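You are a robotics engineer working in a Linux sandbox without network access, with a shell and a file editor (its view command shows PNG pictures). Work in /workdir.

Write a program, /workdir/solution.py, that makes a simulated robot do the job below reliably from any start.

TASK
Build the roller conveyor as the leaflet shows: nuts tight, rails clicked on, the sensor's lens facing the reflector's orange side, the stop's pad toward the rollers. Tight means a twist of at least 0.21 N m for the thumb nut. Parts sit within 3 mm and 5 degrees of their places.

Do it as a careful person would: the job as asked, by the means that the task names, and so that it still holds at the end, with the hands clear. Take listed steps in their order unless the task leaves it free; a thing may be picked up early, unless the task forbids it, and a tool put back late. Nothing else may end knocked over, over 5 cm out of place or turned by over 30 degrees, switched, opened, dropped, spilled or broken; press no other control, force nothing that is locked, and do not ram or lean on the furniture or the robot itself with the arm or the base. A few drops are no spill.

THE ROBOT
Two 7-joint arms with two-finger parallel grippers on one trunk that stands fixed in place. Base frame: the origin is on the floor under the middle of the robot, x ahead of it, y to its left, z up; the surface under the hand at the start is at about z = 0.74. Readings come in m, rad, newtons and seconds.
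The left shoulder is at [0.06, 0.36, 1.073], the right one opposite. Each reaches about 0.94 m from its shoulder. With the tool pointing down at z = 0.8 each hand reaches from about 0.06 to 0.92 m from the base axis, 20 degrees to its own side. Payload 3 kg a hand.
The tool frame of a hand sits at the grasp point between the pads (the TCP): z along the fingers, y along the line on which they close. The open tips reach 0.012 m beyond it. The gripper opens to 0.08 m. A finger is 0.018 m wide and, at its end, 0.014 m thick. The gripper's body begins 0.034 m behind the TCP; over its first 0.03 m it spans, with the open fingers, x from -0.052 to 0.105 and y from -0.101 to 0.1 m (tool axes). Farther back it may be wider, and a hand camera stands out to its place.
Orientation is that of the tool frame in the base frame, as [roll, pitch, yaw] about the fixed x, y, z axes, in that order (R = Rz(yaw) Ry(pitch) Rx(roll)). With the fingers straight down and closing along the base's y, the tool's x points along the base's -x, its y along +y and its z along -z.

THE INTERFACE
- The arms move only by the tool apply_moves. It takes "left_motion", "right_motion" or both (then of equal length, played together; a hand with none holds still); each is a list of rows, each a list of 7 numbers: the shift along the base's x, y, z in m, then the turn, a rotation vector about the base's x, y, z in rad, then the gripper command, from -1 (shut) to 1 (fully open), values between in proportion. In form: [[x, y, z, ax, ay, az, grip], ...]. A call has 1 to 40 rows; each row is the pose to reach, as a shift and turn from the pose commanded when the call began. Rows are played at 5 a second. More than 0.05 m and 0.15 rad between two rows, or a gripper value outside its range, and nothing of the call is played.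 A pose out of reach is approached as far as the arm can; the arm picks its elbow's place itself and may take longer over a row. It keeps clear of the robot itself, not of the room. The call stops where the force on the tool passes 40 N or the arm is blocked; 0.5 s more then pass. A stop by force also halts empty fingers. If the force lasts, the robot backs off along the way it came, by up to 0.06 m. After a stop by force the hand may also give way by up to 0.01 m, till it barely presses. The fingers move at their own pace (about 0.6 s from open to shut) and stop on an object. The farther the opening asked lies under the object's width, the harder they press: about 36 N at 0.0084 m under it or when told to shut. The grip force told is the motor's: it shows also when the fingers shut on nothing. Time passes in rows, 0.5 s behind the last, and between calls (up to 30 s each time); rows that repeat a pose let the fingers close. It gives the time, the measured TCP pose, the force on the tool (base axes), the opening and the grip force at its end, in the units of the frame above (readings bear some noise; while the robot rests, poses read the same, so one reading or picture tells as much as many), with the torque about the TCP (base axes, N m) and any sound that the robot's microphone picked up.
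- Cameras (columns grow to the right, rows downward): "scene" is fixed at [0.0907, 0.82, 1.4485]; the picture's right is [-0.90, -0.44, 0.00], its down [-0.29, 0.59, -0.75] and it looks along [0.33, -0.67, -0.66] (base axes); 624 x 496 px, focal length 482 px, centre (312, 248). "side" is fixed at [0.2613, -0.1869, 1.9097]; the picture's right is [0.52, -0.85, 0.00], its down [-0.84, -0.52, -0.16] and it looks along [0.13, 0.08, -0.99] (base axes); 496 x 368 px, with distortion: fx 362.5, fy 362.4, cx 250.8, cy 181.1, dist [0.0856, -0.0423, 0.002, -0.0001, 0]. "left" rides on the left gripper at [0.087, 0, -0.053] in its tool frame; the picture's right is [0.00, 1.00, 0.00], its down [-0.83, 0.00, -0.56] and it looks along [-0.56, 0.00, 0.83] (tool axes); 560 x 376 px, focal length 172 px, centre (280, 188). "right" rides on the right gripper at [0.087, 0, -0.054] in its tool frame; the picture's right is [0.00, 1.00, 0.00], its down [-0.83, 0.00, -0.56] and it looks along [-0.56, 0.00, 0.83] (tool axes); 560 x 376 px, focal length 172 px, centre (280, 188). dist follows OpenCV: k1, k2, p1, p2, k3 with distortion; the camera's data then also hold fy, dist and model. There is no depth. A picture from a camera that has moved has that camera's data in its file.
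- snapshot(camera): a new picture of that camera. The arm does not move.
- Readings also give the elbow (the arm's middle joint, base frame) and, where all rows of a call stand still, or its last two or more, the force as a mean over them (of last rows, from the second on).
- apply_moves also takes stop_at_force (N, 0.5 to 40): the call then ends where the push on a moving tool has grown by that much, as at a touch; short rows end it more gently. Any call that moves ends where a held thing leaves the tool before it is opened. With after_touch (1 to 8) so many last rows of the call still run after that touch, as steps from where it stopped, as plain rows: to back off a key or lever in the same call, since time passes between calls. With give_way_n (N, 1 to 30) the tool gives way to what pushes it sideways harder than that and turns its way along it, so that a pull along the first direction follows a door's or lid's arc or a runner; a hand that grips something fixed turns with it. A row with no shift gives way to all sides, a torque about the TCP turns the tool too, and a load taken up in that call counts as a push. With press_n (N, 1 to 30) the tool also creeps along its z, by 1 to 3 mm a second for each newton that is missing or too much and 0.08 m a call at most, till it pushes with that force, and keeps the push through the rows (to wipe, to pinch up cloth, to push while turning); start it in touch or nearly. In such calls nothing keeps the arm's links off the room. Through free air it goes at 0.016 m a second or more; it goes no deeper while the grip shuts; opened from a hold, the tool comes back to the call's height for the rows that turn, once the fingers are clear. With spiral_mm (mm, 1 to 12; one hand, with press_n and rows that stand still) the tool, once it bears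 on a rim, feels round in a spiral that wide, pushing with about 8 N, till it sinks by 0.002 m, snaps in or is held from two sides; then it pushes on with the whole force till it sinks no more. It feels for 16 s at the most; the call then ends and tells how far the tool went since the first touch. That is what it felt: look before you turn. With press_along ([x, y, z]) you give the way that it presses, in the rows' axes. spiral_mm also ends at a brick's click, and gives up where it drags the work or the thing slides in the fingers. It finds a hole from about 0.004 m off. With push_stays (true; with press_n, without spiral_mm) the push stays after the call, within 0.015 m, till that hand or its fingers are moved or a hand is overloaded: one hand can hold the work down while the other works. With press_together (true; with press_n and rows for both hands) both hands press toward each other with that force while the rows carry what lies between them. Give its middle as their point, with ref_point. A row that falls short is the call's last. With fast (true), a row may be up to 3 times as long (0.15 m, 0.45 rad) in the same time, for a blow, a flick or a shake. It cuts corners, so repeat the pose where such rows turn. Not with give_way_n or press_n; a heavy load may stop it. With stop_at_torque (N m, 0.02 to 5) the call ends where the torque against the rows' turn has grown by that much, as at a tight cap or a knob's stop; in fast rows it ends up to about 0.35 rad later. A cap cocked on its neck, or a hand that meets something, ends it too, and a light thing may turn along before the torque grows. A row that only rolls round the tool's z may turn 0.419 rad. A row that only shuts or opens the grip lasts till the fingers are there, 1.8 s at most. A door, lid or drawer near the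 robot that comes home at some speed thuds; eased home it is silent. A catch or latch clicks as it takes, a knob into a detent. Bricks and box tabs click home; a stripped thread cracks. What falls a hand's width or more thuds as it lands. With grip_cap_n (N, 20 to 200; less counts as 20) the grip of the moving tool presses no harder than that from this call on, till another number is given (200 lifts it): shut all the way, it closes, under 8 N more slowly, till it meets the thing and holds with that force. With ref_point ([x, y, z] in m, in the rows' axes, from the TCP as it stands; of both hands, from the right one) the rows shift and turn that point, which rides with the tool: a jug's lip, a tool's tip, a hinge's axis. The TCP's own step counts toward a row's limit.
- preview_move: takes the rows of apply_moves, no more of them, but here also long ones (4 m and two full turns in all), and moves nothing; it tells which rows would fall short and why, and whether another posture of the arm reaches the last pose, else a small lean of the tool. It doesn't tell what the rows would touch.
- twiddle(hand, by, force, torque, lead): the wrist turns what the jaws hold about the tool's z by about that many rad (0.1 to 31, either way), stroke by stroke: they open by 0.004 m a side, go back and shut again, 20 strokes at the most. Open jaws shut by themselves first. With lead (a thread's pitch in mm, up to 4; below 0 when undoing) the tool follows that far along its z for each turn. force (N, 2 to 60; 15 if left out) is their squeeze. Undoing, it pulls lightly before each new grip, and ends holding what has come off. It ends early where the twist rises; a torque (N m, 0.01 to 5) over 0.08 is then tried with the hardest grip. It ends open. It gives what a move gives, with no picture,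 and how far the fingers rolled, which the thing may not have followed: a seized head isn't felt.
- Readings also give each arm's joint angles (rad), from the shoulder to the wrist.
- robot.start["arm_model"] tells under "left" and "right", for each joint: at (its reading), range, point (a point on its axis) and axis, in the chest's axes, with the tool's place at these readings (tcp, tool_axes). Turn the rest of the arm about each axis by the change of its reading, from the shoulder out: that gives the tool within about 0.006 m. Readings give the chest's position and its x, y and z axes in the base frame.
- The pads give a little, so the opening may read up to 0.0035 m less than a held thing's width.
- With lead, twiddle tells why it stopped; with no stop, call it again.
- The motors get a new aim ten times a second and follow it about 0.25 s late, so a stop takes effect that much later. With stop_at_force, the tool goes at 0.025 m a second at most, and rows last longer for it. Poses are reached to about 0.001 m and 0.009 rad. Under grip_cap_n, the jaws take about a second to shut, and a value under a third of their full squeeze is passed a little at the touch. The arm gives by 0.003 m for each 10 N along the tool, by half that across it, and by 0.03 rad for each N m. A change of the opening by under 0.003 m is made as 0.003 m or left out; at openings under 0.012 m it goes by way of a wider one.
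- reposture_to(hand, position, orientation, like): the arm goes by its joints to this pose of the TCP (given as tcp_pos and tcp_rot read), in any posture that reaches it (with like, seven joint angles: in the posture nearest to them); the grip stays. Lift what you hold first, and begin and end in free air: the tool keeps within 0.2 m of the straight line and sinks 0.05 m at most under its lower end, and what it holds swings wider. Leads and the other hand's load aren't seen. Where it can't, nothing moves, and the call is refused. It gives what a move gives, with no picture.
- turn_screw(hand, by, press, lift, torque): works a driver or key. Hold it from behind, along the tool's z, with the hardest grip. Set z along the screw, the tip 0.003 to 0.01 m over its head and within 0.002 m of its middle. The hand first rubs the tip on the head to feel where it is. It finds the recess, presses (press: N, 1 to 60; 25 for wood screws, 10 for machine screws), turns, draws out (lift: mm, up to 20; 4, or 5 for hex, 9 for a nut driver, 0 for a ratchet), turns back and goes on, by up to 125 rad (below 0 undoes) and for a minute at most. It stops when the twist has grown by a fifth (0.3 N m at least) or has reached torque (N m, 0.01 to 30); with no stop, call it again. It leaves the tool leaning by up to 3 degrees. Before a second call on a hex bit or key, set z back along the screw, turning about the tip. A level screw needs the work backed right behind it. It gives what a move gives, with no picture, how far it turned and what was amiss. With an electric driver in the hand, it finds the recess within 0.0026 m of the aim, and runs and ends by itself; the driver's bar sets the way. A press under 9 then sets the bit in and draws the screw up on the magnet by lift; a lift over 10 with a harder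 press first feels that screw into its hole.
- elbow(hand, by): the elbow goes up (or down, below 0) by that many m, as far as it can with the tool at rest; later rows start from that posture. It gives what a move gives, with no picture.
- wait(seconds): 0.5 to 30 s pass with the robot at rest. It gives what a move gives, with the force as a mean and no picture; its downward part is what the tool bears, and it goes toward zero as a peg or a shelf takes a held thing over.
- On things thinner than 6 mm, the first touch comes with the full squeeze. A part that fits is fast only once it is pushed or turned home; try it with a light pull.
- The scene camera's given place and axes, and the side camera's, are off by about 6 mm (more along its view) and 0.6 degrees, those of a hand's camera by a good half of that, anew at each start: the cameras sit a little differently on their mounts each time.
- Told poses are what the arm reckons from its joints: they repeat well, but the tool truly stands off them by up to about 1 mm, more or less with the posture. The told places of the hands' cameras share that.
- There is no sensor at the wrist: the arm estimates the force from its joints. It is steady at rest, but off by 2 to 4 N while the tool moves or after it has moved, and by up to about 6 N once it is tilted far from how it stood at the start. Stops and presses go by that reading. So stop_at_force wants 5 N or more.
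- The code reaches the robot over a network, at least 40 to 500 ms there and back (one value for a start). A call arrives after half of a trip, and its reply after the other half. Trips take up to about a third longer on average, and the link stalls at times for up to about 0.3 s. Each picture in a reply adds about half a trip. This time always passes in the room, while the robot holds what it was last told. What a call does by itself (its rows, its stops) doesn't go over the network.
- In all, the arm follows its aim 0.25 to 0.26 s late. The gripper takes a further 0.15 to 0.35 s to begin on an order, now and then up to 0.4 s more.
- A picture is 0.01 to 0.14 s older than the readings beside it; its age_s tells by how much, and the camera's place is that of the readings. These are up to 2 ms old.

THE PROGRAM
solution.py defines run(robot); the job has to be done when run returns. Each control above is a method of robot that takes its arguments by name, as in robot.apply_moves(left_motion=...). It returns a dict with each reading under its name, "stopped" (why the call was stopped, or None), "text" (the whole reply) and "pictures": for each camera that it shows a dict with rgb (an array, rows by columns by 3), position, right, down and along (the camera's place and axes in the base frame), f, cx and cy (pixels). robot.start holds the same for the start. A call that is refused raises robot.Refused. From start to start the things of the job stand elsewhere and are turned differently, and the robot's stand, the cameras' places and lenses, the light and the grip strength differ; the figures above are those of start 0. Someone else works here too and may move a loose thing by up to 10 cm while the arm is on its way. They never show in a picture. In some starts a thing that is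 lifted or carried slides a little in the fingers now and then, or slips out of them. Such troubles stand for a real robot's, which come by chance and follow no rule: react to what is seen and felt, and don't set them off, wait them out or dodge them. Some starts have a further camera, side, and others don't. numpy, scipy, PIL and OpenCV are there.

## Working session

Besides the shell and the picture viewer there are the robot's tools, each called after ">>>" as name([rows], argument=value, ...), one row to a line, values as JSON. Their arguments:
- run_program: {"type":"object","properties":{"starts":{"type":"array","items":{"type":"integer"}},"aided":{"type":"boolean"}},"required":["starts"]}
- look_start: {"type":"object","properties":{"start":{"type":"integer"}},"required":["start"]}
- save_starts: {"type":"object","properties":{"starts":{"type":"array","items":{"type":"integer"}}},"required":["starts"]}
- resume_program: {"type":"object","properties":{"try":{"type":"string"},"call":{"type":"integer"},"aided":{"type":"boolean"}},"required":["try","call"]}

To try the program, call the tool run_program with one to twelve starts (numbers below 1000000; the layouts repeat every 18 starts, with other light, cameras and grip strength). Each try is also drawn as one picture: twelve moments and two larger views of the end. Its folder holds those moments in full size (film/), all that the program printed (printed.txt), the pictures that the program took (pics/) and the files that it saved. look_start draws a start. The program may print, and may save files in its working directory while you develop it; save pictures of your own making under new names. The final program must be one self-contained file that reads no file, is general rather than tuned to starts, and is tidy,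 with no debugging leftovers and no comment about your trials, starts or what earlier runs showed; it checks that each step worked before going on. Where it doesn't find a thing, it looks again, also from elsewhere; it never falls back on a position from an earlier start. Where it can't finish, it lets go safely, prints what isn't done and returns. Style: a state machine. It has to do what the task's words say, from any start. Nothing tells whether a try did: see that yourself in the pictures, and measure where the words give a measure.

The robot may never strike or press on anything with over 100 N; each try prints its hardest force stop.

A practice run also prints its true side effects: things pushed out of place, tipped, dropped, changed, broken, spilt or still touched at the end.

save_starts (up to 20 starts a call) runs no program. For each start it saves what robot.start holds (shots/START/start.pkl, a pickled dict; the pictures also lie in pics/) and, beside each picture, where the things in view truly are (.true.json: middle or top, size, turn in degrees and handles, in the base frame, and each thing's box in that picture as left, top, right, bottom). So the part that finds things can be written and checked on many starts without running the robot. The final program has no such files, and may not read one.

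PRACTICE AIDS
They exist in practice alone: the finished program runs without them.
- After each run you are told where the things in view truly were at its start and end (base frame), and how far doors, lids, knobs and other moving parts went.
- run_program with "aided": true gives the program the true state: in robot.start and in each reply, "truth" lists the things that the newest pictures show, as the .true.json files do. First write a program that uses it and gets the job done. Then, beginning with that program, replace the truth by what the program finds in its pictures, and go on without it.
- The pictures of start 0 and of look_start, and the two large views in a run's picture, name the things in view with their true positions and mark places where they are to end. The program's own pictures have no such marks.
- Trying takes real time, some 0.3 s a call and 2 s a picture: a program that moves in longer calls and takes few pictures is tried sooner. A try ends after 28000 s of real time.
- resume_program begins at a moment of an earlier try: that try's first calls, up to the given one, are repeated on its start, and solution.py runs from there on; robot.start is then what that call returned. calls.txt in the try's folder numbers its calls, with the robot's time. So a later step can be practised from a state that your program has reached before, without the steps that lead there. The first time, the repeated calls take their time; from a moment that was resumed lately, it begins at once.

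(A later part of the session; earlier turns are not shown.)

```bash
cd /workdir; cat src/40_view.py src/45_plate.py src/50_fit.py
```

```text
# ---------------------------------------------------------------- pictures

def told_camera(picture):
    pose = shift(*np.multiply(picture["position"], 1000))
    pose[:3, :3] = np.transpose([picture["right"], picture["down"], picture["along"]])
    return pose


class View:
    """One picture of a hand camera, placed in the bench frame."""

    def __init__(self, picture, tool, opening, bench, mount):
        self.rgb = np.asarray(picture["rgb"], np.uint8)
        self.focal = picture["f"]
        self.centre = np.array([picture["cx"], picture["cy"]]) - 0.5
        self.told, self.told_tool, self.opening = told_camera(picture), tool, round(opening)
        self.place(bench, mount)

    def place(self, bench, mount):
        """bench: the bench frame as the arm reckons it; mount: the camera against its told pose."""
        self.pose = inv(bench) @ self.told @ mount
        self.tool = inv(bench) @ self.told_tool
        self.eye = place_of(self.pose)
        self.open = np.zeros(self.rgb.shape[:2], np.float32)
        self.open[2:-2, 2:-2] = 1
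        own = Boxes.join([fingers(self.opening).grown(0.5), Block(20, 101, (-60, -33)).boxes]).moved(self.tool)
        for corners in own.corners():
            cv2.fillConvexPoly(self.open, cv2.convexHull(self.project(corners).round().astype(np.int32)), 0)
        self.open = cv2.erode(self.open, np.ones((3, 3)))

    def depth(self, points):
        return (points - self.eye) @ self.pose[:3, 2]

    def project(self, points):
        local = (points - self.eye) @ self.pose[:3, :3]
        return self.centre + self.focal * local[..., :2] / np.maximum(local[..., 2:], 1.0)

    def rays(self, pixels):
        local = (pixels - self.centre) / self.focal
        return unit(local @ self.pose[:3, :2].T + self.pose[:3, 2])

    def resect(self, places, pixels):
        """The misfit in pixels and the pose of a plane whose given places show at these pixels."""
        lens = np.array([[self.focal, 0, self.centre[0]], [0, self.focal, self.centre[1]], [0, 0, 1]])
        _, spin, place = cv2.solvePnP(places, pixels, lens, None)
        pose = self.pose @ shift(*place.ravel()) @ turn(spin)
        return np.median(norm(self.project(apply(pose, places)) - pixels)), pose

    def shows(self, points):
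        return (sample(self.open, self.project(points)) > 0.9) & (self.depth(points) > 15)

    def watches(self, place, others):
        """Whether the place is near and in plain sight."""
        return norm(place - self.eye) < 290 and self.shows(place[None])[0] and not others.hide(place[None], self.eye)[0]

    def grey(self):
        return self.rgb.astype(np.float32).mean(2)

    def white(self):
        """What a grey as bright as the table top looks like; it takes out exposure and colour cast."""
        spots = level_grid(*TABLE_TOP, TABLE, 8).reshape(-1, 3)
        colours = sample(self.rgb, self.project(spots[self.shows(spots) & (norm(spots - self.eye) < 450)])) + 2.0
        redness, blueness = np.log(colours[:, ::2] / colours[:, 1:2]).T
        brown = (abs(redness - 0.24) < 0.15) & (abs(blueness + 0.3) < 0.18) & (redness - blueness > 0.33)
        return np.float32((np.median(colours[brown], 0) if brown.sum() > 20 else (125, 100, 75)) * TABLE_TO_GREY)

    def colours(self):
        """For each colour of the kit, how well each pixel matches it, from 0 to 1."""
        logs = np.log((cv2.GaussianBlur(self.rgb.astype(np.float32), (0, 0), 0.7) + 2) / self.white)
        light, red, blue = logs.max(2), logs[..., 0] - logs[..., 1], logs[..., 2] - logs[..., 1]
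        tint = np.hypot(red, blue)
        white = ramp(light, -0.55, -0.3) * ramp(tint, 0.28, 0.18)
        glaring = ramp(light, 0.2, 0.35) * ramp(red, 0.1, 0.18) * ramp(blue, -0.04, -0.12) * ramp(blue, -0.8, -0.6)
        specks = cv2.blur(cv2.morphologyEx(np.exp(logs[..., 1]), cv2.MORPH_BLACKHAT, np.ones((7, 7))), (9, 9))
        return {
            "blue": ramp(blue - red, 0.3, 0.7),
            "yellow": ramp(blue, -0.6, -0.95) * ramp(red, 0.55, 0.42),
            "red": ramp(red, 0.42, 0.62) * ramp(blue, -0.65, -0.4),
            "orange": np.maximum(ramp(red, 0.38, 0.52) * ramp(blue, -0.4, -0.65), glaring),
            "black": ramp(light, -0.35, -0.6) * ramp(tint, 0.36, 0.2),
            "dark": ramp(light, -0.3, -0.6),
            "white": white,
            "plain": white * ramp(specks, 0.07, 0.025),
            "table": ramp(np.hypot(red - 0.22, blue + 0.26), 0.2, 0.1),
            "gleam": ramp(tint, 0.36, 0.22) * ramp(light, -0.9, -0.6),
            "metal": ramp(tint, 0.7, 0.5) * ramp(light, -0.9, -0.5),
        }

    def slopes(self):
        """The picture's slopes to the right and downward, in brightness and in two stressed tints."""
        mix = np.float32([[1 / 3, 1 / 3, 1 / 3], [1.5, -1.5, 0], [0.75, 0.75, -1.5]])
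        image = cv2.GaussianBlur(cv2.transform(self.rgb / self.white, mix), (0, 0), 0.6)
        return [cv2.Sobel(image, cv2.CV_32F, 1 - k, k) / 8 for k in (0, 1)]

    def sharpness(self, pixels, across):
        """How clearly the picture changes at these pixels in the given direction alone."""
        right, down = (sample(slope, pixels) for slope in self.slopes)
        x, y = across[..., :1], across[..., 1:]
        return np.maximum(norm(right * x + down * y) - 1.3 * norm(right * y - down * x), 0)


def ramp(values, none, full):
    return np.clip((values - none) / (full - none), 0, 1)


def sample(image, pixels):
    """The image's values at these pixels; zero outside it."""
    maps = np.clip(pixels, -9, 9999).astype(np.float32).reshape(len(pixels), -1, 2) if len(pixels) else None
    shape = pixels.shape[:-1] + image.shape[2:]
    return np.zeros(shape) if maps is None else cv2.remap(image, maps, None, cv2.INTER_LINEAR).reshape(shape)


# ---------------------------------------------------------------- the plate's hole grid

def dark_dots(view, grid, farthest):
    """The middles of small dark spots on a plane that is given as a grid of points 1 mm apart."""
    image = cv2.GaussianBlur(sample(view.grey, view.project(grid)), (0, 0), 0.7)
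    filled = cv2.morphologyEx(image, cv2.MORPH_CLOSE, cv2.getStructuringElement(cv2.MORPH_ELLIPSE, (9, 9)))
    depth = cv2.GaussianBlur((filled - image) / (filled + 8), (0, 0), 1.4)
    usable = cv2.erode(np.uint8(view.shows(grid) & (norm(grid - view.eye) < farthest)), np.ones((11, 11)),
                       borderValue=0)
    i, j = np.nonzero((depth == ndimage.maximum_filter(depth, 9)) & (depth > 0.05) & (usable > 0))
    points = grid[i, j]
    for di, dj in ((1, 0), (0, 1)):
        before, after = depth[i - di, j - dj], depth[i + di, j + dj]
        part = 0.5 * (before - after) / (before + after - 2 * depth[i, j] - 1e-9)
        points = points + part[:, None] * (grid[di, dj] - grid[0, 0])
    return points


def grid_members(points):
    """The points that have neighbours one pitch away at right angles, and four times the grid's angle."""
    pairs = cKDTree(points).query_pairs(PITCH * 1.13, output_type="ndarray")
    pairs = pairs[norm(points[pairs[:, 0]] - points[pairs[:, 1]]) > PITCH * 0.88]
    steps = points[pairs[:, 0]] - points[pairs[:, 1]]
    votes = np.zeros(len(points), complex)
    for ends in pairs.T:
        np.add.at(votes, ends, np.exp(4j * np.arctan2(steps[:, 1], steps[:, 0])))
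    return points[abs(votes) > 2.5], votes[abs(votes) > 2.5]


def locate_plate(views):
    """The plate's rough pose, as the place of its size that holds the most grid holes; or None."""
    grid = level_grid((200, -550), (1000, 550), 0, 1.0)
    found = [grid_members(dark_dots(view, grid, 480)) for view in views]
    points, votes = (np.concatenate(column) for column in zip(*found))
    if len(points) < 80:
        return None
    likely = np.linspace(-np.pi, np.pi, 180)
    yaw = likely[np.exp(20 * np.cos(np.angle(votes) - likely[:, None])).sum(1).argmax()] / 4
    points = points[np.cos(np.angle(votes) - 4 * yaw) > 0.95]
    frame = flat(*np.median(points, 0), yaw)
    grid = apply(frame, level_grid((-400, -500), (400, 500), 0, 1.0))
    tally = sum(view.shows(grid) & (norm(grid - view.eye) < 480) for view in views) * -0.25 / PITCH ** 2
    local = apply(inv(frame), points)
    tally += np.histogram2d(local[:, 0], local[:, 1], tally.shape, ((-400, 400), (-500, 500)))[0]
    size = np.int32(PLATE_HOLES[::-1] * PITCH)
    merit = 2 * cv2.boxFilter(tally, -1, size, normalize=False) - cv2.boxFilter(tally, -1, size + 50, normalize=False)
    return flat(*grid[np.unravel_index(merit.argmax(), merit.shape)], yaw) if merit.max() > 30 else None


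def number_holes(view):
    """Pixels of the plate's holes and their places on the grid, right up to whole pitches; or None."""
    points = dark_dots(view, level_grid((-190, -290), (190, 290), 0, 1.0), 330)
    members = grid_members(points)[0][:, :2]
    if len(members) < 40:
        return None
    phases = np.exp(2j * np.pi * members / PITCH)
    agreement = ((norm(members[:, None] - members) < 40) @ phases * phases.conj()).real.sum(1)
    seed = members[(agreement - norm(members) / 20).argmax()]
    mapping = np.array([[1, 0, -seed[0]], [0, 1, -seed[1]], [0, 0, PITCH]])
    for radius, slack in ((30, 0.25), (50, 0.12), (80, 0.12), (130, 0.1), (200, 0.1), (500, 0.08), (500, 0.07)):
        places = cv2.perspectiveTransform(points[None, :, :2], mapping)[0]
        good = (norm(points[:, :2] - seed) < radius) & (norm(places - places.round()) < slack)
        mapping = cv2.findHomography(points[good, :2], places[good].round())[0] if good.sum() > 8 else None
        if mapping is None:
            return None
    return view.project(points[good]), np.c_[places[good].round() * PITCH, np.zeros(good.sum())]


def fit_holes(views, bench):
    """The bench frame and the camera's mount that fit the holes in all these views; or None."""
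    found = [(view, *holes) for view in views if (holes := number_holes(view)) and len(holes[0]) > 100]
    # Only views that lean differently tell the plate's height from the camera's.
    if len(found) < 4 or np.ptp([view.tool[2, 0] for view, _, _ in found]) < 0.3:
        return None
    # Each view tells where its camera stands up to whole pitches; one mount offset suits them all.
    offsets = np.array(list(itertools.product(np.arange(-14, 14.1, 0.7), np.arange(-14, 14.1, 0.7), range(-22, 23))))
    shifts = np.array([apply(view.pose, offsets) - apply(inv(view.resect(places, pixels)[1]), view.eye)
                       for view, pixels, places in found])
    phases = np.exp(2j * np.pi * shifts[..., :2] / PITCH).mean(0)
    best = (abs(phases).sum(1) - shifts[..., 2].var(0) / 12 - (norm(offsets) / 80) ** 2).argmax()
    origin = np.angle(phases[best]) / (2 * np.pi) * PITCH
    for (_, _, places), moved in zip(found, shifts[:, best]):
        places[:, :2] += np.round((moved[:2] - origin) / PITCH) * PITCH
    # The plate's middle is where its outline takes in the most holes and the fewest places without one.
    holes = np.concatenate([places for _, _, places in found])
    lattice = PITCH * level_grid((-14, -22), (15, 23), 0, 1).reshape(-1, 3)
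    watched = sum(view.shows(lattice) & (norm(lattice - view.eye) < 280) for view, _, _ in found)
    middles = (np.array(list(itertools.product(range(-8, 9), repeat=2))) + (PLATE_HOLES - 1) % 2 / 2) * PITCH
    inside = (abs(np.r_[holes, lattice][:, :2] - middles[:, None]) < PLATE_HOLES * PITCH / 2).all(2)
    merit = inside @ np.r_[np.ones(len(holes)), -0.3 * watched]
    if np.diff(np.sort(merit))[-1] < 4:
        return None
    middle = np.r_[middles[merit.argmax()], 0]

    def misfit(values):
        errors = [values[9:11] * 2000]
        for view, pixels, places in found:
            camera = inv(bench @ nudged(np.eye(4), values[6:])) @ view.told @ nudged(np.eye(4), values[:6])
            local = apply(inv(camera), places - middle)
            errors.append((view.centre + view.focal * local[:, :2] / local[:, 2:] - pixels).ravel())
        return np.concatenate(errors)

    first = np.r_[offsets[best], 0, 0, 0, origin + middle[:2], shifts[:, best, 2].mean(), 0, 0, 0]
    fitted = least_squares(misfit, first, loss="soft_l1", f_scale=0.3, x_scale="jac")
    if np.median(abs(fitted.fun)) > 0.5:
        return None
    return bench @ nudged(np.eye(4), fitted.x[6:]), nudged(np.eye(4), fitted.x[:6])


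def calibration(views, bench):
    """Fits the holes and places the views anew until the whole plate has been taken in."""
    for _ in range(4):
        if (found := fit_holes(views, bench)) is None:
            break
        for view in views:
            view.place(*found)
        if norm(gap_between(bench, found[0])) < PITCH / 2:
            return found
        bench = found[0]
    raise StepFailed("the plate's holes are not made out")


# ---------------------------------------------------------------- fitting a shape to pictures

class Outline:
    """The points on a shape's edges that one view shows, and what the picture holds across them."""

    def __init__(self, solids, pose, view, others):
        eye = apply(inv(pose), view.eye)
        edges = [solid.edges(eye) for solid in solids]
        counts = [len(rows) for rows in edges]
        colour = np.repeat([solid.colour for solid in solids], counts)
        point, along, one, two = np.concatenate(edges).transpose(1, 0, 2)
        facing = np.array([((eye - point) * face).sum(1) > 0 for face in (one, two)])
        placed, outward, own = apply(pose, point), one + two, boxes_of(solids)
        # Edges are judged in groups: either end, either side of the main solid, either side of the rest.
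        side = (outward @ np.cross(eye, EX) > 0) + np.where(np.arange(len(point)) < len(edges[0]), 2, 4)
        group = np.where(abs(along[:, 0]) > 0.7, side, point[:, 0] > 0)
        keep = np.flatnonzero(facing.any(0) & view.shows(placed))
        for face, other in ((one, two), (two, one)):
            keep = keep[~own.hold(point[keep] + 0.3 * face[keep] - 0.1 * other[keep])]
        keep = keep[~own.hide(point[keep] + 0.2 * outward[keep], eye) & ~others.grown(-1).hide(placed[keep], view.eye)]
        self.view, self.points, self.colour = view, placed[keep], colour[keep]
        self.pixels = view.project(self.points)
        along, outward = (view.project(self.points + 0.1 * way[keep] @ pose[:3, :3].T) - self.pixels
                          for way in (along, outward))
        self.across = unit(along[:, ::-1] * (1, -1))
        self.across *= np.where((self.across * outward).sum(1) < 0, -1, 1)[:, None]
        self.bounding, self.group = ~facing.all(0)[keep], group[keep]
        self.weight = np.where(self.bounding, 1, 0.4) * np.minimum(10 * norm(along), 1.5)
        self.scale = view.focal / view.depth(self.points)
        # The flanks of a shiny drum mirror the ground, so it may look that much slimmer.
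        self.flank = np.repeat([solid.flank for solid in solids], counts)[keep] * self.scale * (self.group > 1)

    def evidence(self, offsets):
        """Edge strength at these offsets (pixels) across the outline, and its worth given the colour inside."""
        across = self.across[:, None]
        pixels = self.pixels[:, None] + offsets[..., None] * across
        strength = self.view.sharpness(pixels, across)
        worth = strength / (strength + 0.015)
        for name in set(self.colour) - {"metal"}:
            mine = (self.colour == name) & self.bounding
            if name == "gleam":
                mine &= self.scale.max() < 2
                pace = (across * self.scale[:, None, None])[mine]
                inside, outside = (np.mean([self.view.sharpness(pixels[mine] + k * pace, across[mine]) for k in ks], 0)
                                   for ks in (np.arange(-13, -2.9, 1.25), np.arange(1, 6.1, 1.25)))
                worth[mine] *= (inside / (inside + outside + 0.005)) ** 2 * 1.5
            else:
                inside, outside = (sample(self.view.colours[name], (pixels + k * across)[mine]) for k in (-2, 2.5))
                worth[mine] *= (0.05 + 0.95 * inside) * (1 - (0.15 if name == "white" else 0.5) * outside)
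        return strength, worth

    def matches(self, reach):
        """For each point, the offsets of the picture's edges within reach (mm) and their worth."""
        count = int(min(reach * self.scale.max(), 24)) + 3
        offsets = np.arange(-count, count + 1.0)
        strength, worth = self.evidence(offsets)
        before, here, after = strength[:, :-2], strength[:, 1:-1], strength[:, 2:]
        peak = (here > before) & (here >= after)
        exact = offsets[1:-1] + np.where(peak, 0.5 * (before - after) / (before + after - 2 * here - 1e-9), 0)
        worth = worth[:, 1:-1] * peak * here / (ndimage.maximum_filter1d(here, 7) + 1e-9)
        return np.c_[exact, exact + self.flank[:, None]], np.c_[worth, worth * (self.flank[:, None] > 0) * 0.9]


class HoleMarks:
    """The holes of a sieve that one view shows; each counts as a level and an upright piece of edge."""

    def __init__(self, sieve, pose, view, others):
        holes = apply(pose, sieve.holes)
        dots = dark_dots(view, apply(pose, sieve.face), 330)
        distance, nearest = cKDTree(holes).query(dots)
        keep = (distance < 4.5) & (unit(view.eye - dots) @ pose[:3, 2] > 0.45)
        keep[keep] = ~others.grown(2).hide(dots[keep] + 6 * unit(view.eye - dots[keep]), view.eye)
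        self.view, self.points = view, np.tile(holes[nearest[keep]], (2, 1))
        self.pixels = view.project(self.points)
        self.across = np.repeat(np.eye(2), keep.sum(), 0)
        self.offsets = ((np.tile(view.project(dots[keep]), (2, 1)) - self.pixels) * self.across).sum(1)
        self.weight, self.group = np.ones(len(self.points)), np.full(len(self.points), 6)
        self.scale = view.focal / view.depth(self.points)

    def matches(self, reach):
        return self.offsets[:, None], np.ones((len(self.offsets), 1))


def leverage_of(line, origin):
    """How far each of the points moves across its edge for each unit of a nudge."""
    moves = [np.broadcast_to(way, line.points.shape) for way in np.eye(3)]
    moves += [np.cross(way, line.points - origin) for way in np.eye(3)]
    return np.transpose([((line.view.project(line.points + 1e-4 * move) - line.pixels) * line.across).sum(1) * 1e4
                         for move in moves])


def outlines(solids, pose, views, others):
    return [line for view in views if len((line := Outline(solids, pose, view, others)).points) > 4]


def hole_marks(solids, pose, views, others):
    others = Boxes.join([others, boxes_of(solids).moved(pose)])
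    return [HoleMarks(solid, pose, view, others) for solid in solids if isinstance(solid, Sieve) for view in views]


def fit(solids, pose, views, others, leeway, reaches, pivot=np.eye(4)):
    """The pose near the given one whose edges lie best on those of the views.

    leeway: how far it may plausibly be off along and about the axes of the pivot, a frame on the shape (mm, degrees).
    """
    first = pose @ pivot
    restraint = np.kron(np.eye(2), first[:3, :3].T) / (np.array(leeway) * (1, 1, 1, DEG, DEG, DEG))[:, None]
    restraint = restraint.T @ restraint
    for reach in reaches:
        lines = [(line, leverage_of(line, place_of(pose @ pivot)), *line.matches(2 * reach))
                 for line in outlines(solids, pose, views, others) + hole_marks(solids, pose, views, others)]
        step = np.zeros(6)
        for blur in reach * np.array([1, 0.8, 0.6, 0.5, 0.4]):
            normal, pull = restraint.copy(), -restraint @ gap_between(first, pose @ pivot)
            for line, leverage, offsets, worth in lines:
                width = np.maximum(blur * line.scale, 0.6)
                trust = worth ** 2 * np.exp(-0.5 * ((offsets - (leverage @ step)[:, None]) / width[:, None]) ** 2)
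                total = trust.sum(1) + 1e-9
                weighted = leverage.T * line.weight * total / (total + 0.1) / (2 * width ** 2)
                normal += weighted @ leverage
                pull += weighted @ ((trust * offsets).sum(1) / total)
            step = np.linalg.solve(normal, pull)
        pose = nudged(pose @ pivot, step) @ inv(pivot)
    return pose


def hunt(solids, pose, views, others, leeway, pivot=np.eye(4)):
    """Like fit, but rough and over a wider range: an evolutionary search that is not misled by the nearest edge."""
    lines = outlines(solids, pose, views, others)
    if not lines:
        return pose
    reach, fields = 20, []
    for line in lines:
        offsets, worth = line.matches(2.5 * max(leeway[:3]))
        field = np.zeros((len(offsets), 4 * reach + 1), np.float32)
        rows, columns = np.nonzero(worth * (abs(offsets) < reach - 2))
        field[rows, np.int32((2 * (offsets[rows, columns] + reach)).round())] = worth[rows, columns]
        fields.append(np.max([np.roll(field, k, 1) * np.exp(-k * k / 7) for k in range(-3, 4)], 0))
    field = np.concatenate(fields)
    leverage = np.float32(np.concatenate([leverage_of(line, place_of(pose @ pivot)) for line in lines]))
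    weights = np.float32(np.concatenate([np.eye(6)[line.group] * line.weight[:, None] for line in lines]))
    spread_by = (np.array(leeway) * (1, 1, 1, DEG, DEG, DEG))[:, None] * np.kron(np.eye(2), (pose @ pivot)[:3, :3].T)
    chance, kept = np.random.default_rng(len(field)), np.zeros((1, 6))
    for size in (1.0, 0.4, 1.0, 0.3, 0.6, 0.2, 0.08):
        changes = chance.normal(0, size, (500, 6)) * (chance.random((500, 6)) < 0.5)
        changes = changes[changes.any(1)]
        trials = np.r_[kept, chance.choice(kept, len(changes)) + changes]
        columns = np.clip(np.float32(2 * trials @ spread_by) @ leverage.T + 2 * reach + 0.5, 0, 4 * reach)
        support = field.take(np.int32(columns) + np.arange(0, field.size, field.shape[1])) @ weights + 0.4
        kept = trials[np.argsort(0.02 * (trials ** 2).sum(1) - np.log(support).mean(1))[:30]]
    return nudged(pose @ pivot, kept[0] @ spread_by) @ inv(pivot)


def edge_support(solids, pose, views, others):
    """The share of the shape's visible edges that the views bear out, lengthwise and crosswise ones alike."""
    borne, total = np.full(7, 0.4), np.full(7, 2.0)
    for line in outlines(solids, pose, views, others) + hole_marks(solids, pose, views, others):
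        offsets, worth = line.matches(1)
        slack = np.maximum(0.7 * line.scale, 0.8)[:, None]
        borne += np.bincount(line.group, line.weight * (worth * np.exp(-0.5 * (offsets / slack) ** 2)).max(1), 7)
        total += np.bincount(line.group, line.weight, 7)
    return np.exp(np.average(np.log(borne / total), weights=np.sqrt(total - 1.99)))


def colour_support(solids, pose, views, others):
    """How well the views bear out the least convincing of the shape's colours; a hidden one is left in doubt."""
    own = boxes_of(solids).moved(pose)
    colour = np.repeat([solid.colour for solid in solids], [len(solid.boxes.halves) for solid in solids])
    tally = {name: np.array([12.0, 20.0]) for name in (set(colour) - {"metal"}) or {"metal"}}
    for view in views:
        corners = np.clip(view.project(own.corners().reshape(-1, 3)), 0, view.rgb.shape[1::-1])
        size = np.ptp(corners, axis=0)
        pixels = corners.min(0) + size * level_grid((0.02, 0.02), (1, 1), 0, 0.04).reshape(-1, 3)[:, :2]
        rays = view.rays(pixels + np.array([[[1.5, 0]], [[-0.75, 1.3]], [[-0.75, -1.3]]]))
        entries = np.array([own.entries(view.eye, bundle) for bundle in rays])
        names, distance = colour[entries.argmin(1)], entries.min(1)
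        inner = np.flatnonzero(np.isfinite(distance).all(0) & (names == names[0]).all(0))
        inner = inner[np.ptp(distance[:, inner], axis=0) < 5 * distance[0, inner] / view.focal]
        surface = view.eye + rays[0, inner] * distance[0, inner, None]
        seen = inner[view.shows(surface) & ~others.hide(surface, view.eye)]
        for name in tally:
            values = sample(view.colours[name], pixels[seen][names[0, seen] == name])
            tally[name] += np.array([values.sum(), len(values)]) * min(size.prod() / len(pixels), 6)
    return min(matched / area for matched, area in tally.values())


def streak_support(pose, views, others):
    """How clearly the views show the lengthwise streaks of a shiny roller in this pose."""
    borne, total = 0.2, 0.4
    for view in views:
        side = unit(np.cross(apply(inv(pose), view.eye), EX))
        along, across = np.meshgrid(np.arange(-31.5, 32, 1.5), np.arange(-7.5, 8, 1.5))
        skin = apply(pose, np.stack([along, across, np.sqrt(100 - across ** 2)], -1) @ [EX, side, np.cross(EX, side)])
        hidden = others.hide((skin + 14 * unit(view.eye - skin)).reshape(-1, 3), view.eye).reshape(along.shape)
        shown = (view.shows(skin) & ~hidden).all(0)
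        if shown.sum() > 9:
            grey = sample(view.grey, view.project(skin[:, shown])) / view.white.mean()
            streaks, specks = abs(grey[3:] - grey[:-3]).mean(), abs(grey[:, 3:] - grey[:, :-3]).mean()
            # From very near, the roller mirrors the things round it as specks.
            close = norm(view.eye - place_of(pose)) < CLOSE_UP
            borne += shown.mean() * ramp(streaks / (specks + 0.04), 1, 2 if close else 4)
            total += shown.mean()
    return min(1, 1.15 * borne / total)
```

```bash
cd /workdir; cat src/55_find.py src/60_world.py
```

```text
# ---------------------------------------------------------------- where things may be

class Overhead:
    """Several views laid over each other on one level; near and steep views count most."""

    def __init__(self, views, area, z, step, steepness=8):
        self.grid, self.step = np.float32(level_grid(*area, z, step)), step
        self.views, self.pixels, self.weights = views, [], []
        for view in views:
            distance = norm(self.grid - np.float32(view.eye))
            self.pixels.append(np.float32(view.project(self.grid)))
            shown = (sample(view.open, self.pixels[-1]) > 0.9) & (view.eye[2] > z + 15)
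            self.weights.append(np.float32(shown * ((view.eye[2] - z) / distance) ** steepness * (250 / distance) ** 2))
        self.cover = sum(self.weights)

    def mean(self, layers):
        return sum(weight * layer for weight, layer in zip(self.weights, layers)) / (self.cover + 0.002)

    def colour(self, *names):
        return self.mean(sample(sum(view.colours[name] for name in names), pixels)
                         for view, pixels in zip(self.views, self.pixels))

    def greys(self):
        return (sample(view.grey, pixels) / view.white.mean() for view, pixels in zip(self.views, self.pixels))

    def streaks(self):
        """As complex numbers: how streaked each place is, and twice the streaks' direction."""
        slopes = (cv2.Sobel(grey, -1, 0, 1) + 1j * cv2.Sobel(grey, -1, 1, 0) for grey in self.greys())
        return self.mean(-slope ** 2 / (abs(slope) ** 2 + (0.35 * self.step) ** 2) for slope in slopes)

    def outside(self, boxes, within=0.0):
        """1 where none of the boxes comes within that height of this level, else 0."""
        mask = np.ones(self.grid.shape[:2], np.float32)
        standing = abs(boxes.middles[:, 2] - self.grid[0, 0, 2]) < boxes.spans[:, 2] + within
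        for corners in (boxes[standing].corners() - self.grid[0, 0]) / self.step:
            cv2.fillConvexPoly(mask, cv2.convexHull(np.int32(corners[:, 1::-1].round())), 0)
        return mask

    def peaks(self, layer_at, pattern, reach, yaws, least, apart):
        """Where and at which yaw a pattern (a function of complex places) suits a layer: (strength, pose) for each."""
        steps = np.arange(-(reach // self.step), reach // self.step + 1) * self.step
        best, turned = np.zeros((2, *self.grid.shape[:2]), np.float32)
        for yaw in yaws:
            kernel = np.float32(pattern((steps[:, None] + 1j * steps) * np.exp(-1j * yaw)))
            strength = cv2.filter2D(np.float32(layer_at(yaw)), -1, kernel / kernel[kernel > 0].sum(),
                                    borderType=cv2.BORDER_CONSTANT)
            turned[strength > best] = yaw
            best = np.maximum(best, strength)
        tops = np.nonzero((best == ndimage.maximum_filter(best, int(apart / self.step))) & (best > least))
        return [(best[at], flat(*self.grid[at], turned[at])) for at in zip(*tops)]

    def bars(self, layer_at, length, width, turns, least):
        def pattern(places):
            beyond = np.maximum(abs(places.real) - length / 2, abs(places.imag) - width / 2)
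            return 1.4 * ramp(beyond, 1, -1) - 0.4 * ramp(beyond, 8, 6)
        return self.peaks(layer_at, pattern, length / 2 + 10, np.arange(turns) * np.pi / turns, least, 18)


def strongest(found, count):
    return [pose for _, pose in sorted(found, key=lambda pair: -pair[0])[:count]]


def distinct(poses, apart):
    """The poses without those that put everything within a hand's width about where an earlier one does."""
    marks = [apply(pose, 80 * np.eye(4, 3)) for pose in poses]
    return [pose for k, pose in enumerate(poses) if all(norm(marks[k] - earlier).max() > apart for earlier in marks[:k])]


def stray_holes(view):
    """The pixels of small dark spots in the view that are not holes of the plate."""
    image = np.log(view.rgb[..., 2] + np.float32(10))
    depth = cv2.GaussianBlur(image, (0, 0), 3.0) - cv2.GaussianBlur(image, (0, 0), 1.3)
    depth = cv2.resize(depth * view.open, None, fx=3, fy=3, interpolation=cv2.INTER_CUBIC)
    pixels = (np.argwhere((depth == ndimage.maximum_filter(depth, 13)) & (depth > 0.025))[:, ::-1] - 1) / 3
    return pixels[cKDTree(view.project(PLATE.holes)).query(pixels)[0] > 1.3]


def grown_lattice(pixels, seed, steps):
    """Which of the pixels go on with the lattice that has these two steps at the seed, and their numbers in it."""
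    mapping = np.linalg.inv(np.r_[np.c_[steps.T, seed], [EZ]])
    for radius, slack in ((1.8, 0.25), (3, 0.2), (5, 0.15), (8, 0.12), (13, 0.12), (24, 0.12)):
        numbers = cv2.perspectiveTransform(pixels[None], mapping)[0]
        good = (norm(numbers) < radius) & (norm(numbers - numbers.round()) < slack)
        good[good] = (norm(numbers[good, None] - numbers[good]) < 1.7).sum(1) > 2
        mapping = cv2.findHomography(pixels[good], numbers[good].round())[0] if good.sum() > 6 else None
        if mapping is None:
            break
    return good, numbers[good].round()


def lattices(view):
    """Patches of holes at the kit's pitch on any plane: for each its pose (z toward the camera) and holes' places."""
    pixels = stray_holes(view)
    free, tree = np.ones(len(pixels), bool), cKDTree(pixels)
    for k in range(len(pixels) if len(pixels) > 20 else 0):
        steps = pixels[tree.query(pixels[k], 9)[1][1:]] - pixels[k]
        steps = steps[norm(steps[:, None] + steps).min(1) < 0.2 * norm(steps)]
        crossing = np.flatnonzero(abs(unit(steps) @ unit(steps[:1]).T) < 0.85)
        if not free[k] or not len(crossing):
            continue
        good, numbers = grown_lattice(pixels, pixels[k], steps[[0, crossing[0]]])
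        if len(numbers) < 18:
            continue
        free &= ~good
        # Seen aslant, a diagonal may have been taken for a side.
        shears = [np.array([[1, a, 0], [b, 1, 0]]) for a, b in ((0, 0), (1, 0), (-1, 0), (0, 1), (0, -1))]
        misfit, pose, places = min(((*view.resect(PITCH * numbers @ shear, pixels[good]), PITCH * numbers @ shear)
                                    for shear in shears), key=lambda found: found[0])
        if misfit < 0.8:
            yield pose, places


def frame_guesses(views, taken):
    """Poses that put the flange's holes on a patch of holes in one view and suit the edges in that view best."""
    flange, poses = SOLIDS["frame"][0], []
    attitudes = [turn(k * np.pi / 2 * EZ) @ turn(over * EX) for k in range(4) for over in (0, np.pi)]
    for view in views:
        for plane, places in lattices(view):
            ways = [shift(*places[norm(places).argmin()]) @ attitude @ shift(*-hole)
                    for attitude in attitudes for hole in flange.holes]
            counts = np.array([flange.boxes.hold(apply(inv(way), places), 1).sum() for way in ways])
            ways = [plane @ way for way, count in zip(ways, counts) if count > max(16, 0.93 * counts.max())]
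            poses += strongest([(edge_support(SOLIDS["frame"], way, [view], taken), way) for way in ways
                                if HULLS["frame"].moved(way).lowest() > TABLE - 16], 4)
    return distinct(poses, 3)


def bar_guesses(kind, views, area, taken, heights):
    found = []
    for z in heights:
        level = Overhead(views, area, z, 1.5 if kind == "steel roller" else 2.5)
        free = level.outside(taken)
        if kind == "steel roller":
            streaks = level.streaks() * free * (1 - 0.7 * level.colour("table", "blue"))
            found += level.bars(lambda yaw: (streaks * np.exp(-2j * yaw)).real, 76, 17, 24, 0.12)
        else:
            layer = level.colour(SOLIDS[kind][0].colour) * free
            length, width, turns = {"rail": (299, 14, 120), "nut": (24, 24, 1), "rubber roller": (76, 20, 24)}[kind]
            found += level.bars(lambda yaw: layer, length, width, turns, 0.3)
    return strongest(found, len(heights) * (24 if kind == "steel roller" else 5))


def post_guesses(kind, views, area, taken):
    """Poses that put the post's head where its colour shows in all views at once."""
    head = SOLIDS[kind][0]
    front_colours = {solid.colour for solid in SOLIDS[kind][2:]}
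    grids, layers = [], []
    for z in np.arange(TABLE + 9, 70, 10):
        level = Overhead(views, area, z, 3.0, steepness=0)
        own, front = level.colour(head.colour.replace("white", "plain")), level.colour(*front_colours)
        # Orange shows on the reflector alone, whereas the other fronts are as dark as many things.
        telling = 1 + 5 * front if kind == "reflector" else np.minimum(3 * own, 1) ** 4
        agreed = np.minimum(own + front, 1) ** 4 * telling
        agreed *= level.outside(taken.grown(6)) * ramp(level.cover - np.max(level.weights, 0), 0.2, 1)
        layers.append(cv2.blur(agreed, (4, 4)) - cv2.blur(agreed, (17, 17)) if kind == "reflector"
                      else cv2.GaussianBlur(agreed, (0, 0), 5))
        grids.append(level.grid)
    layers, grids = ndimage.gaussian_filter(np.array(layers), 0.7), np.array(grids)
    tops = (layers == ndimage.maximum_filter(layers, (5, 11, 11))) & (layers > max(0.1, 0.6 * layers.max()))
    ground, poses = Boxes.join([taken, TABLE_SLAB]), []
    for place, attitude in itertools.product(strongest(list(zip(layers[tops], grids[tops])), 6), POST_ATTITUDES):
        centred = attitude @ shift(*-head.boxes.middles[0])
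        # The place may be the head's middle or its top, or the post may lie on the ground below it.
        heights = (place[2], place[2] + 2 - head.boxes.moved(centred).highest(),
                   ground.tops(place[None])[0] - HULLS[kind].moved(centred).lowest())
        poses += [pose @ turn(yaw * DEG * EZ) @ centred
                  for pose in distinct([shift(*place[:2], z) for z in heights], 3) for yaw in range(0, 360, 30)]
    return poses


def guesses(kind, views, area, taken, heights):
    if kind == "frame":
        return frame_guesses(views, taken)
    if kind in POSTS:
        return post_guesses(kind, views, area, taken)
    return bar_guesses(kind, views, area, taken, heights)


def covered(views, taken, narrowest):
    """The patches of the table top that something other than the taken boxes covers, as points."""
    level = Overhead(views, TABLE_TOP, TABLE, 3.0)
    mask = np.uint8((level.colour("table") < 0.3) & (level.cover > 0.003)) * np.uint8(level.outside(taken, 100))
    for how, size in ((cv2.MORPH_OPEN, narrowest), (cv2.MORPH_CLOSE, 30)):
        mask = cv2.morphologyEx(mask, how, np.ones((size // 3 | 1,) * 2, np.uint8))
    count, labels = cv2.connectedComponents(mask)
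    patches = [level.grid[labels == label] for label in range(1, count)]
    return sorted((patch for patch in patches if len(patch) > 350), key=len, reverse=True)


def leaflet_at(x, y, yaw, half_width):
    return Block((-2, 120), half_width, (0, 310)).boxes.moved(flat(x, y, TABLE, yaw) @ turn(LEAFLET_LEAN * EY))


def find_leaflet(views):
    """The leaning leaflet as an obstacle: the largest covered patch beyond the plate; or None."""
    patches = covered(views, Block((-400, 135), 700, 50).boxes, 45)
    if not patches or np.ptp(patches[0][:, 1]) < 300:
        return None
    x, y = patches[0][:, :2].T
    columns = np.unique(y[abs(y - np.median(y)) < 130])
    slope, offset = theilslopes([x[y == column].min() for column in columns], columns)[:2]
    foot = y[x - offset - slope * y < 25]
    middle = (foot.min() + foot.max()) / 2
    return leaflet_at(offset + slope * middle, middle, -np.arctan(slope), np.ptp(foot) / 2 + 6)


def find_clutter(views, taken):
    """Boxes round whatever else lies on the table, strip by strip."""
    strips = [strip for patch in covered(views, taken, 6)
              for strip in np.array_split(patch[patch[:, 1].argsort(), :2], np.ptp(patch[:, 1]) // 20 + 1)]
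    return boxes_of(Block(*zip(strip.min(0) - 3, strip.max(0) + 3), (TABLE, TABLE + CLUTTER_HEIGHT)) for strip in strips)


# ---------------------------------------------------------------- what is known of the bench

STOCK = {"frame": 2, "rail": 2, "rubber roller": 2, "sensor": 1, "stop": 1, "nut": 2, "steel roller": 6, "reflector": 1}
LEEWAY = {"frame": (5, 5, 2.5, 2, 1, 3), "rail": (6, 3, 4, 1, 1.5, 1.5), "nut": (4, 4, 4, 18, 18, 0.01)} | {
    kind: (9, 4, 1, 0.01, 2, 6) for kind in ROLLERS} | {kind: (5, 5, 5, 12, 12, 16) for kind in POSTS}
STANDING_LEEWAY = {"nut": (4, 4, 4, 2, 2, 0.01)} | {kind: (5, 5, 5, 0.5, 0.5, 20) for kind in POSTS}
GRASP_LEEWAY, SLIDE_LEEWAY = (0.8, 0.5, 0.6, 0.3, 0.8, 0.3), (4, 0.3, 5, 0.1, 6, 0.1)
LOW_HEIGHTS, ALL_HEIGHTS = (-1, 9), (-1, 9, 33, 56)
PLAUSIBLE, CONVINCING, CLEAR = 0.19, 0.27, 0.35
MOST_DARING = 3.0


class Part:
    def __init__(self, kind, pose, merit=1.0):
        self.kind, self.pose, self.merit = kind, pose, merit

    @property
    def convincing(self):
        return self.merit > CONVINCING

    @property
    def middle(self):
        return apply(self.pose, SOLIDS[self.kind][0].boxes.middles[0])

    @property
    def boxes(self):
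        return HULLS[self.kind].moved(self.pose)

    def doubles(self, other):
        """Whether the two are likely one and the same thing, taken to be at different heights."""
        beside = other.body.moved(shift(z=self.middle[2] - other.middle[2]))
        return (self.kind == other.kind and self.body.clearance(beside) < -min(5, 1.5 * beside.halves.min())
                and (self.kind == "nut" or abs(self.pose[:3, 0] @ other.pose[:3, 0]) > 0.9))

    @property
    def tumbled(self):
        return self.kind not in ROLLERS and tilt_of(self.pose) > 25 * DEG

    @property
    def body(self):
        """The main solid, without what may be stuck into other things."""
        return SOLIDS[self.kind][0].boxes.moved(self.pose)


def nearest_views(views, place, count):
    showing = [view for view in views if view.shows(place[None])[0]]
    return sorted(showing, key=lambda view: norm((view.eye - place) * (1.5, 1.5, 1)))[:count]


def merit_of(kind, pose, views, others):
    """How convincingly the views show such a part in this pose."""
    solids = SOLIDS[kind]
    merit = edge_support(solids, pose, views, others) * np.sqrt(colour_support(solids, pose, views, others))
    if kind == "steel roller":
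        return merit * streak_support(pose, views, others)
    # The plate's holes and edges lend some support to any frame that is supposed to lie over it.
    return merit - 0.15 * (kind == "frame")


def match(kind, pose, views, others, doubt):
    """The merit and pose of the best match near a guess; doubt scales how far off the guess may be."""
    standing = kind in STANDING_LEEWAY and abs(pose[2, 2]) > 0.985
    leeway = np.multiply((STANDING_LEEWAY if standing else LEEWAY)[kind], doubt)
    reaches = {"frame": (2, 1)}.get(kind, np.geomspace(7 * doubt, 1.2, 3))
    if kind in LYING:
        pose, leeway, reaches = hunt(SOLIDS[kind], pose, views, others, leeway), leeway / 2, (1,)
    pose = fit(SOLIDS[kind], pose, views, others, leeway, reaches)
    return merit_of(kind, pose, views, others), pose


def right_way_up(pose, views, others, odds):
    """A rail's pose, rolled over if its groove shows on the other side by more than the odds."""
    rolled = pose @ turn(np.pi * EX)
    own, other = (edge_support(RAIL_MARKS, way, views, others) for way in (pose, rolled))
    return rolled if other > odds * own else pose


def examine(kind, pose, views, others, doubt):
    """Like match, in the nearest views; in full doubt it also tries whether the part has tumbled."""
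    views = nearest_views(views, Part(kind, pose).middle, 5)
    merit, pose = match(kind, pose, views, others, doubt)
    if doubt < 1 or kind not in TUMBLES or merit < PLAUSIBLE / 2:
        return merit, pose
    level = pose if kind == "rail" else shift(*place_of(pose))
    found = [(merit, pose)] + [match(kind, level @ tumble, views, others, 1.0) for tumble in TUMBLES[kind]]
    found += [match(kind, pose, views, others, 0.6) for pose in strongest(found, 4)]
    merit, pose = max(found, key=lambda pair: pair[0] * (1.12 if pair[1][2, 2] > 0.997 else 1))
    return merit, right_way_up(pose, views, others, 1.5 ** pose[2, 2]) if kind == "rail" else pose


def examine_held(kind, held, view, odds):
    """How a part sits in the tool frame: as it was taken, unless a slide explains the picture better by the odds."""
    solids, pose, pivot = SOLIDS[kind], view.tool @ held, inv(held)
    stayed, slid = (fit(solids, guess, [view], NOTHING, GRASP_LEEWAY, (1.5, 1, 0.7), pivot)
                    for guess in (pose, hunt(solids, pose, [view], NOTHING, SLIDE_LEEWAY, pivot)))
    matt = [solid for solid in solids if solid.colour != "metal"] or solids
    better = edge_support(matt, slid, [view], NOTHING) > odds * edge_support(matt, stayed, [view], NOTHING)
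    return inv(view.tool) @ (slid if better else stayed)


def settled(kind, pose, ground):
    """The ways in which a lying part comes to rest near this pose: on its body alone, or on its pins too."""
    found, level = [], flat(*place_of(pose), heading_of(pose))
    half, radius, slopes = SOLIDS[kind][0].boxes.spans[:, 0].max(), -HULLS[kind].lowest(), np.linspace(-0.4, 0.4, 161)
    for length in {half, HULLS[kind].corners()[..., 0].max()}:
        along = np.linspace(1 - length, length - 1, int(length))
        tops = ground.tops(apply(level, along[:, None] * EX + 10 * EZ)) + np.where(abs(along) < half, radius, 2.5)
        heights = (tops - slopes[:, None] * along).max(1)
        best = (heights + abs(slopes)).argmin()
        lying = shift(z=heights[best] - pose[2, 3]) @ level @ turn(-np.arctan(slopes[best]) * EY)
        found += [lying] * all(abs(lying - other).max() > 0.05 for other in found)
    return found


def rests(kind, pose, others, slack):
    """Whether a part in this pose neither hovers nor sinks into anything."""
    part = Part(kind, pose)
    return min(part.body.clearance(others), part.boxes.lowest() - TABLE, -part.boxes.clearance(others)) > -slack


class World:
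    """The parts that have been seen, the jobs that they serve, and what else stands about."""

    def __init__(self):
        self.parts, self.doubts, self.mirages, self.jobs = [], [], [], leaflet_jobs()
        self.daring = 0.0
        # Until the leaflet has been found, all the room behind the plate is left to it.
        self.leaflet, self.clutter = leaflet_at(150, 0, 0, 330), NOTHING

    @property
    def loose(self):
        return [part for part in self.parts if all(job.part is not part for job in self.jobs)]

    def known(self, *but):
        return Boxes.join([FIXTURES, self.leaflet] + [part.boxes for part in self.parts if part not in but])

    def ground(self):
        return Boxes.join([self.known(), TABLE_SLAB])

    def obstacles(self, *but):
        return Boxes.join([self.known(*but).grown(-self.daring), self.clutter.grown(-6 * self.daring), TABLE_SLAB])

    def add(self, part):
        for other in self.parts:
            if other.kind == part.kind and other.body.clearance(part.body) < -8:
                self.forget(other)
        self.parts.append(part)
        for job in self.jobs:
            if job.part is None and job.takes(part):
                job.part, part.pose = part, job.seat if part.kind in ROLLERS else part.pose

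    def forget(self, part):
        self.parts = [other for other in self.parts if other is not part]
        for job in self.jobs:
            if job.part is part:
                job.part = None

    def grow_bolder(self, parts):
        """No way was found to these parts: margins shrink, and then the parts themselves come into doubt."""
        for part in parts if self.daring else ():
            if not part.convincing:
                self.forget(part)
                self.mirages.append(part)
            elif self.daring < MOST_DARING:
                self.doubts.append(part)
        self.daring = min(2 * self.daring + 0.4, MOST_DARING)

    def missing(self, kind):
        return STOCK[kind] - min(STOCK[kind], sum(part.kind == kind for part in self.parts))

    def sighting(self, part, views, doubt):
        """The part as these views show it near its last known pose."""
        others = self.known(part)
        merit, pose = examine(part.kind, part.pose, views, others, doubt)
        # A frame looks much the same when it is shifted by some holes.
        rivals = [examine(part.kind, guess, views, others, doubt)
                  for guess in (frame_guesses(views, others) if part.kind == "frame" else ())
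                  if Part(part.kind, guess).doubles(part)]
        merit, pose = max([(merit, pose)] + [rival for rival in rivals if rival[0] > 1.1 * merit], key=lambda pair: pair[0])
        return Part(part.kind, pose, merit)

    def candidates(self, kind, views, area, heights):
        others, ground = self.known(), self.ground()
        poses, found = guesses(kind, views, area, others, heights), []
        for doubts in ((1.0, 0.4) if kind in ROLLERS else (1.0,), (1.0,), (0.4,)):
            if kind in LYING:
                poses = [lying for pose in poses
                         for lying in (settled(kind, pose, ground) if tilt_of(pose) < 30 * DEG else [pose])]
            found += [examine(kind, pose, views, others, doubt)
                      for pose in poses if rests(kind, pose, ground, 16) for doubt in doubts]
            poses = strongest([pair for pair in found if rests(kind, pair[1], ground, 6)], 3 + 4 * self.missing(kind))
        return sorted((pair for pair in found if rests(kind, pair[1], ground, 3)), key=lambda pair: -pair[0])

    def is_new(self, part):
        """Whether a find is neither at odds with a known part nor one that has proved false from nearer."""
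        false = any(part.doubles(old) and part.merit < old.merit + 0.1
                    and (part.merit < CLEAR or norm(part.middle - old.middle) < 4) for old in self.mirages)
        return part.body.clearance(self.known()) > -3 and not any(map(part.doubles, self.parts)) and not false

    def find_missing(self, views, area, heights, strays=(), rivals=()):
        """Adds missing parts that outdo the rivals, and any clear find of the stray kinds; weak ones stay in doubt."""
        for kind in [kind for kind in STOCK if self.missing(kind) or kind in strays]:
            least = max([PLAUSIBLE] + [rival.merit for rival in rivals if rival.kind == kind])
            for merit, pose in self.candidates(kind, views, area, heights):
                part = Part(kind, pose, merit)
                wanted = merit > least if self.missing(kind) else kind in strays and merit > CLEAR
                if wanted and self.is_new(part):
                    self.add(part)
                    self.doubts += [part] * (not part.convincing)

    def review(self, sought, views):
        """Takes in what close views show of a sought part; parts round it that they do not bear out come into doubt."""
        reach = 130 + np.ptp(sought.boxes.corners(), axis=(0, 1)).max() / 2
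        area = np.clip([sought.middle[:2] - reach, sought.middle[:2] + reach], *TABLE_TOP)
        self.forget(sought)
        faint = [part for part in self.loose if sum(view.watches(part.middle, self.known(part)) for view in views) > 1
                 and self.sighting(part, views, 0.3).merit < PLAUSIBLE]
        seen = self.sighting(sought, views, 1.0)
        seated = any(job.takes(seen) for job in self.jobs if job.part is None)
        possible = seated or self.is_new(seen) and rests(seen.kind, seen.pose, self.ground(), 3)
        if possible and seen.convincing or seated and seen.merit > PLAUSIBLE:
            self.add(seen)
        before = list(self.parts)
        self.find_missing(views, area, ALL_HEIGHTS, {part.kind for part in self.loose} & {*ROLLERS}, [seen] * bool(possible))
        faint += [part for part in self.parts if part not in before and norm((part.middle - sought.middle)[:2]) > 90]
        if possible and seen.merit > PLAUSIBLE and self.missing(seen.kind) and not any(map(seen.doubles, self.parts)):
            self.add(seen)
        if seen not in self.parts and not sought.convincing:
            self.mirages.append(sought)
        self.doubts += faint
```

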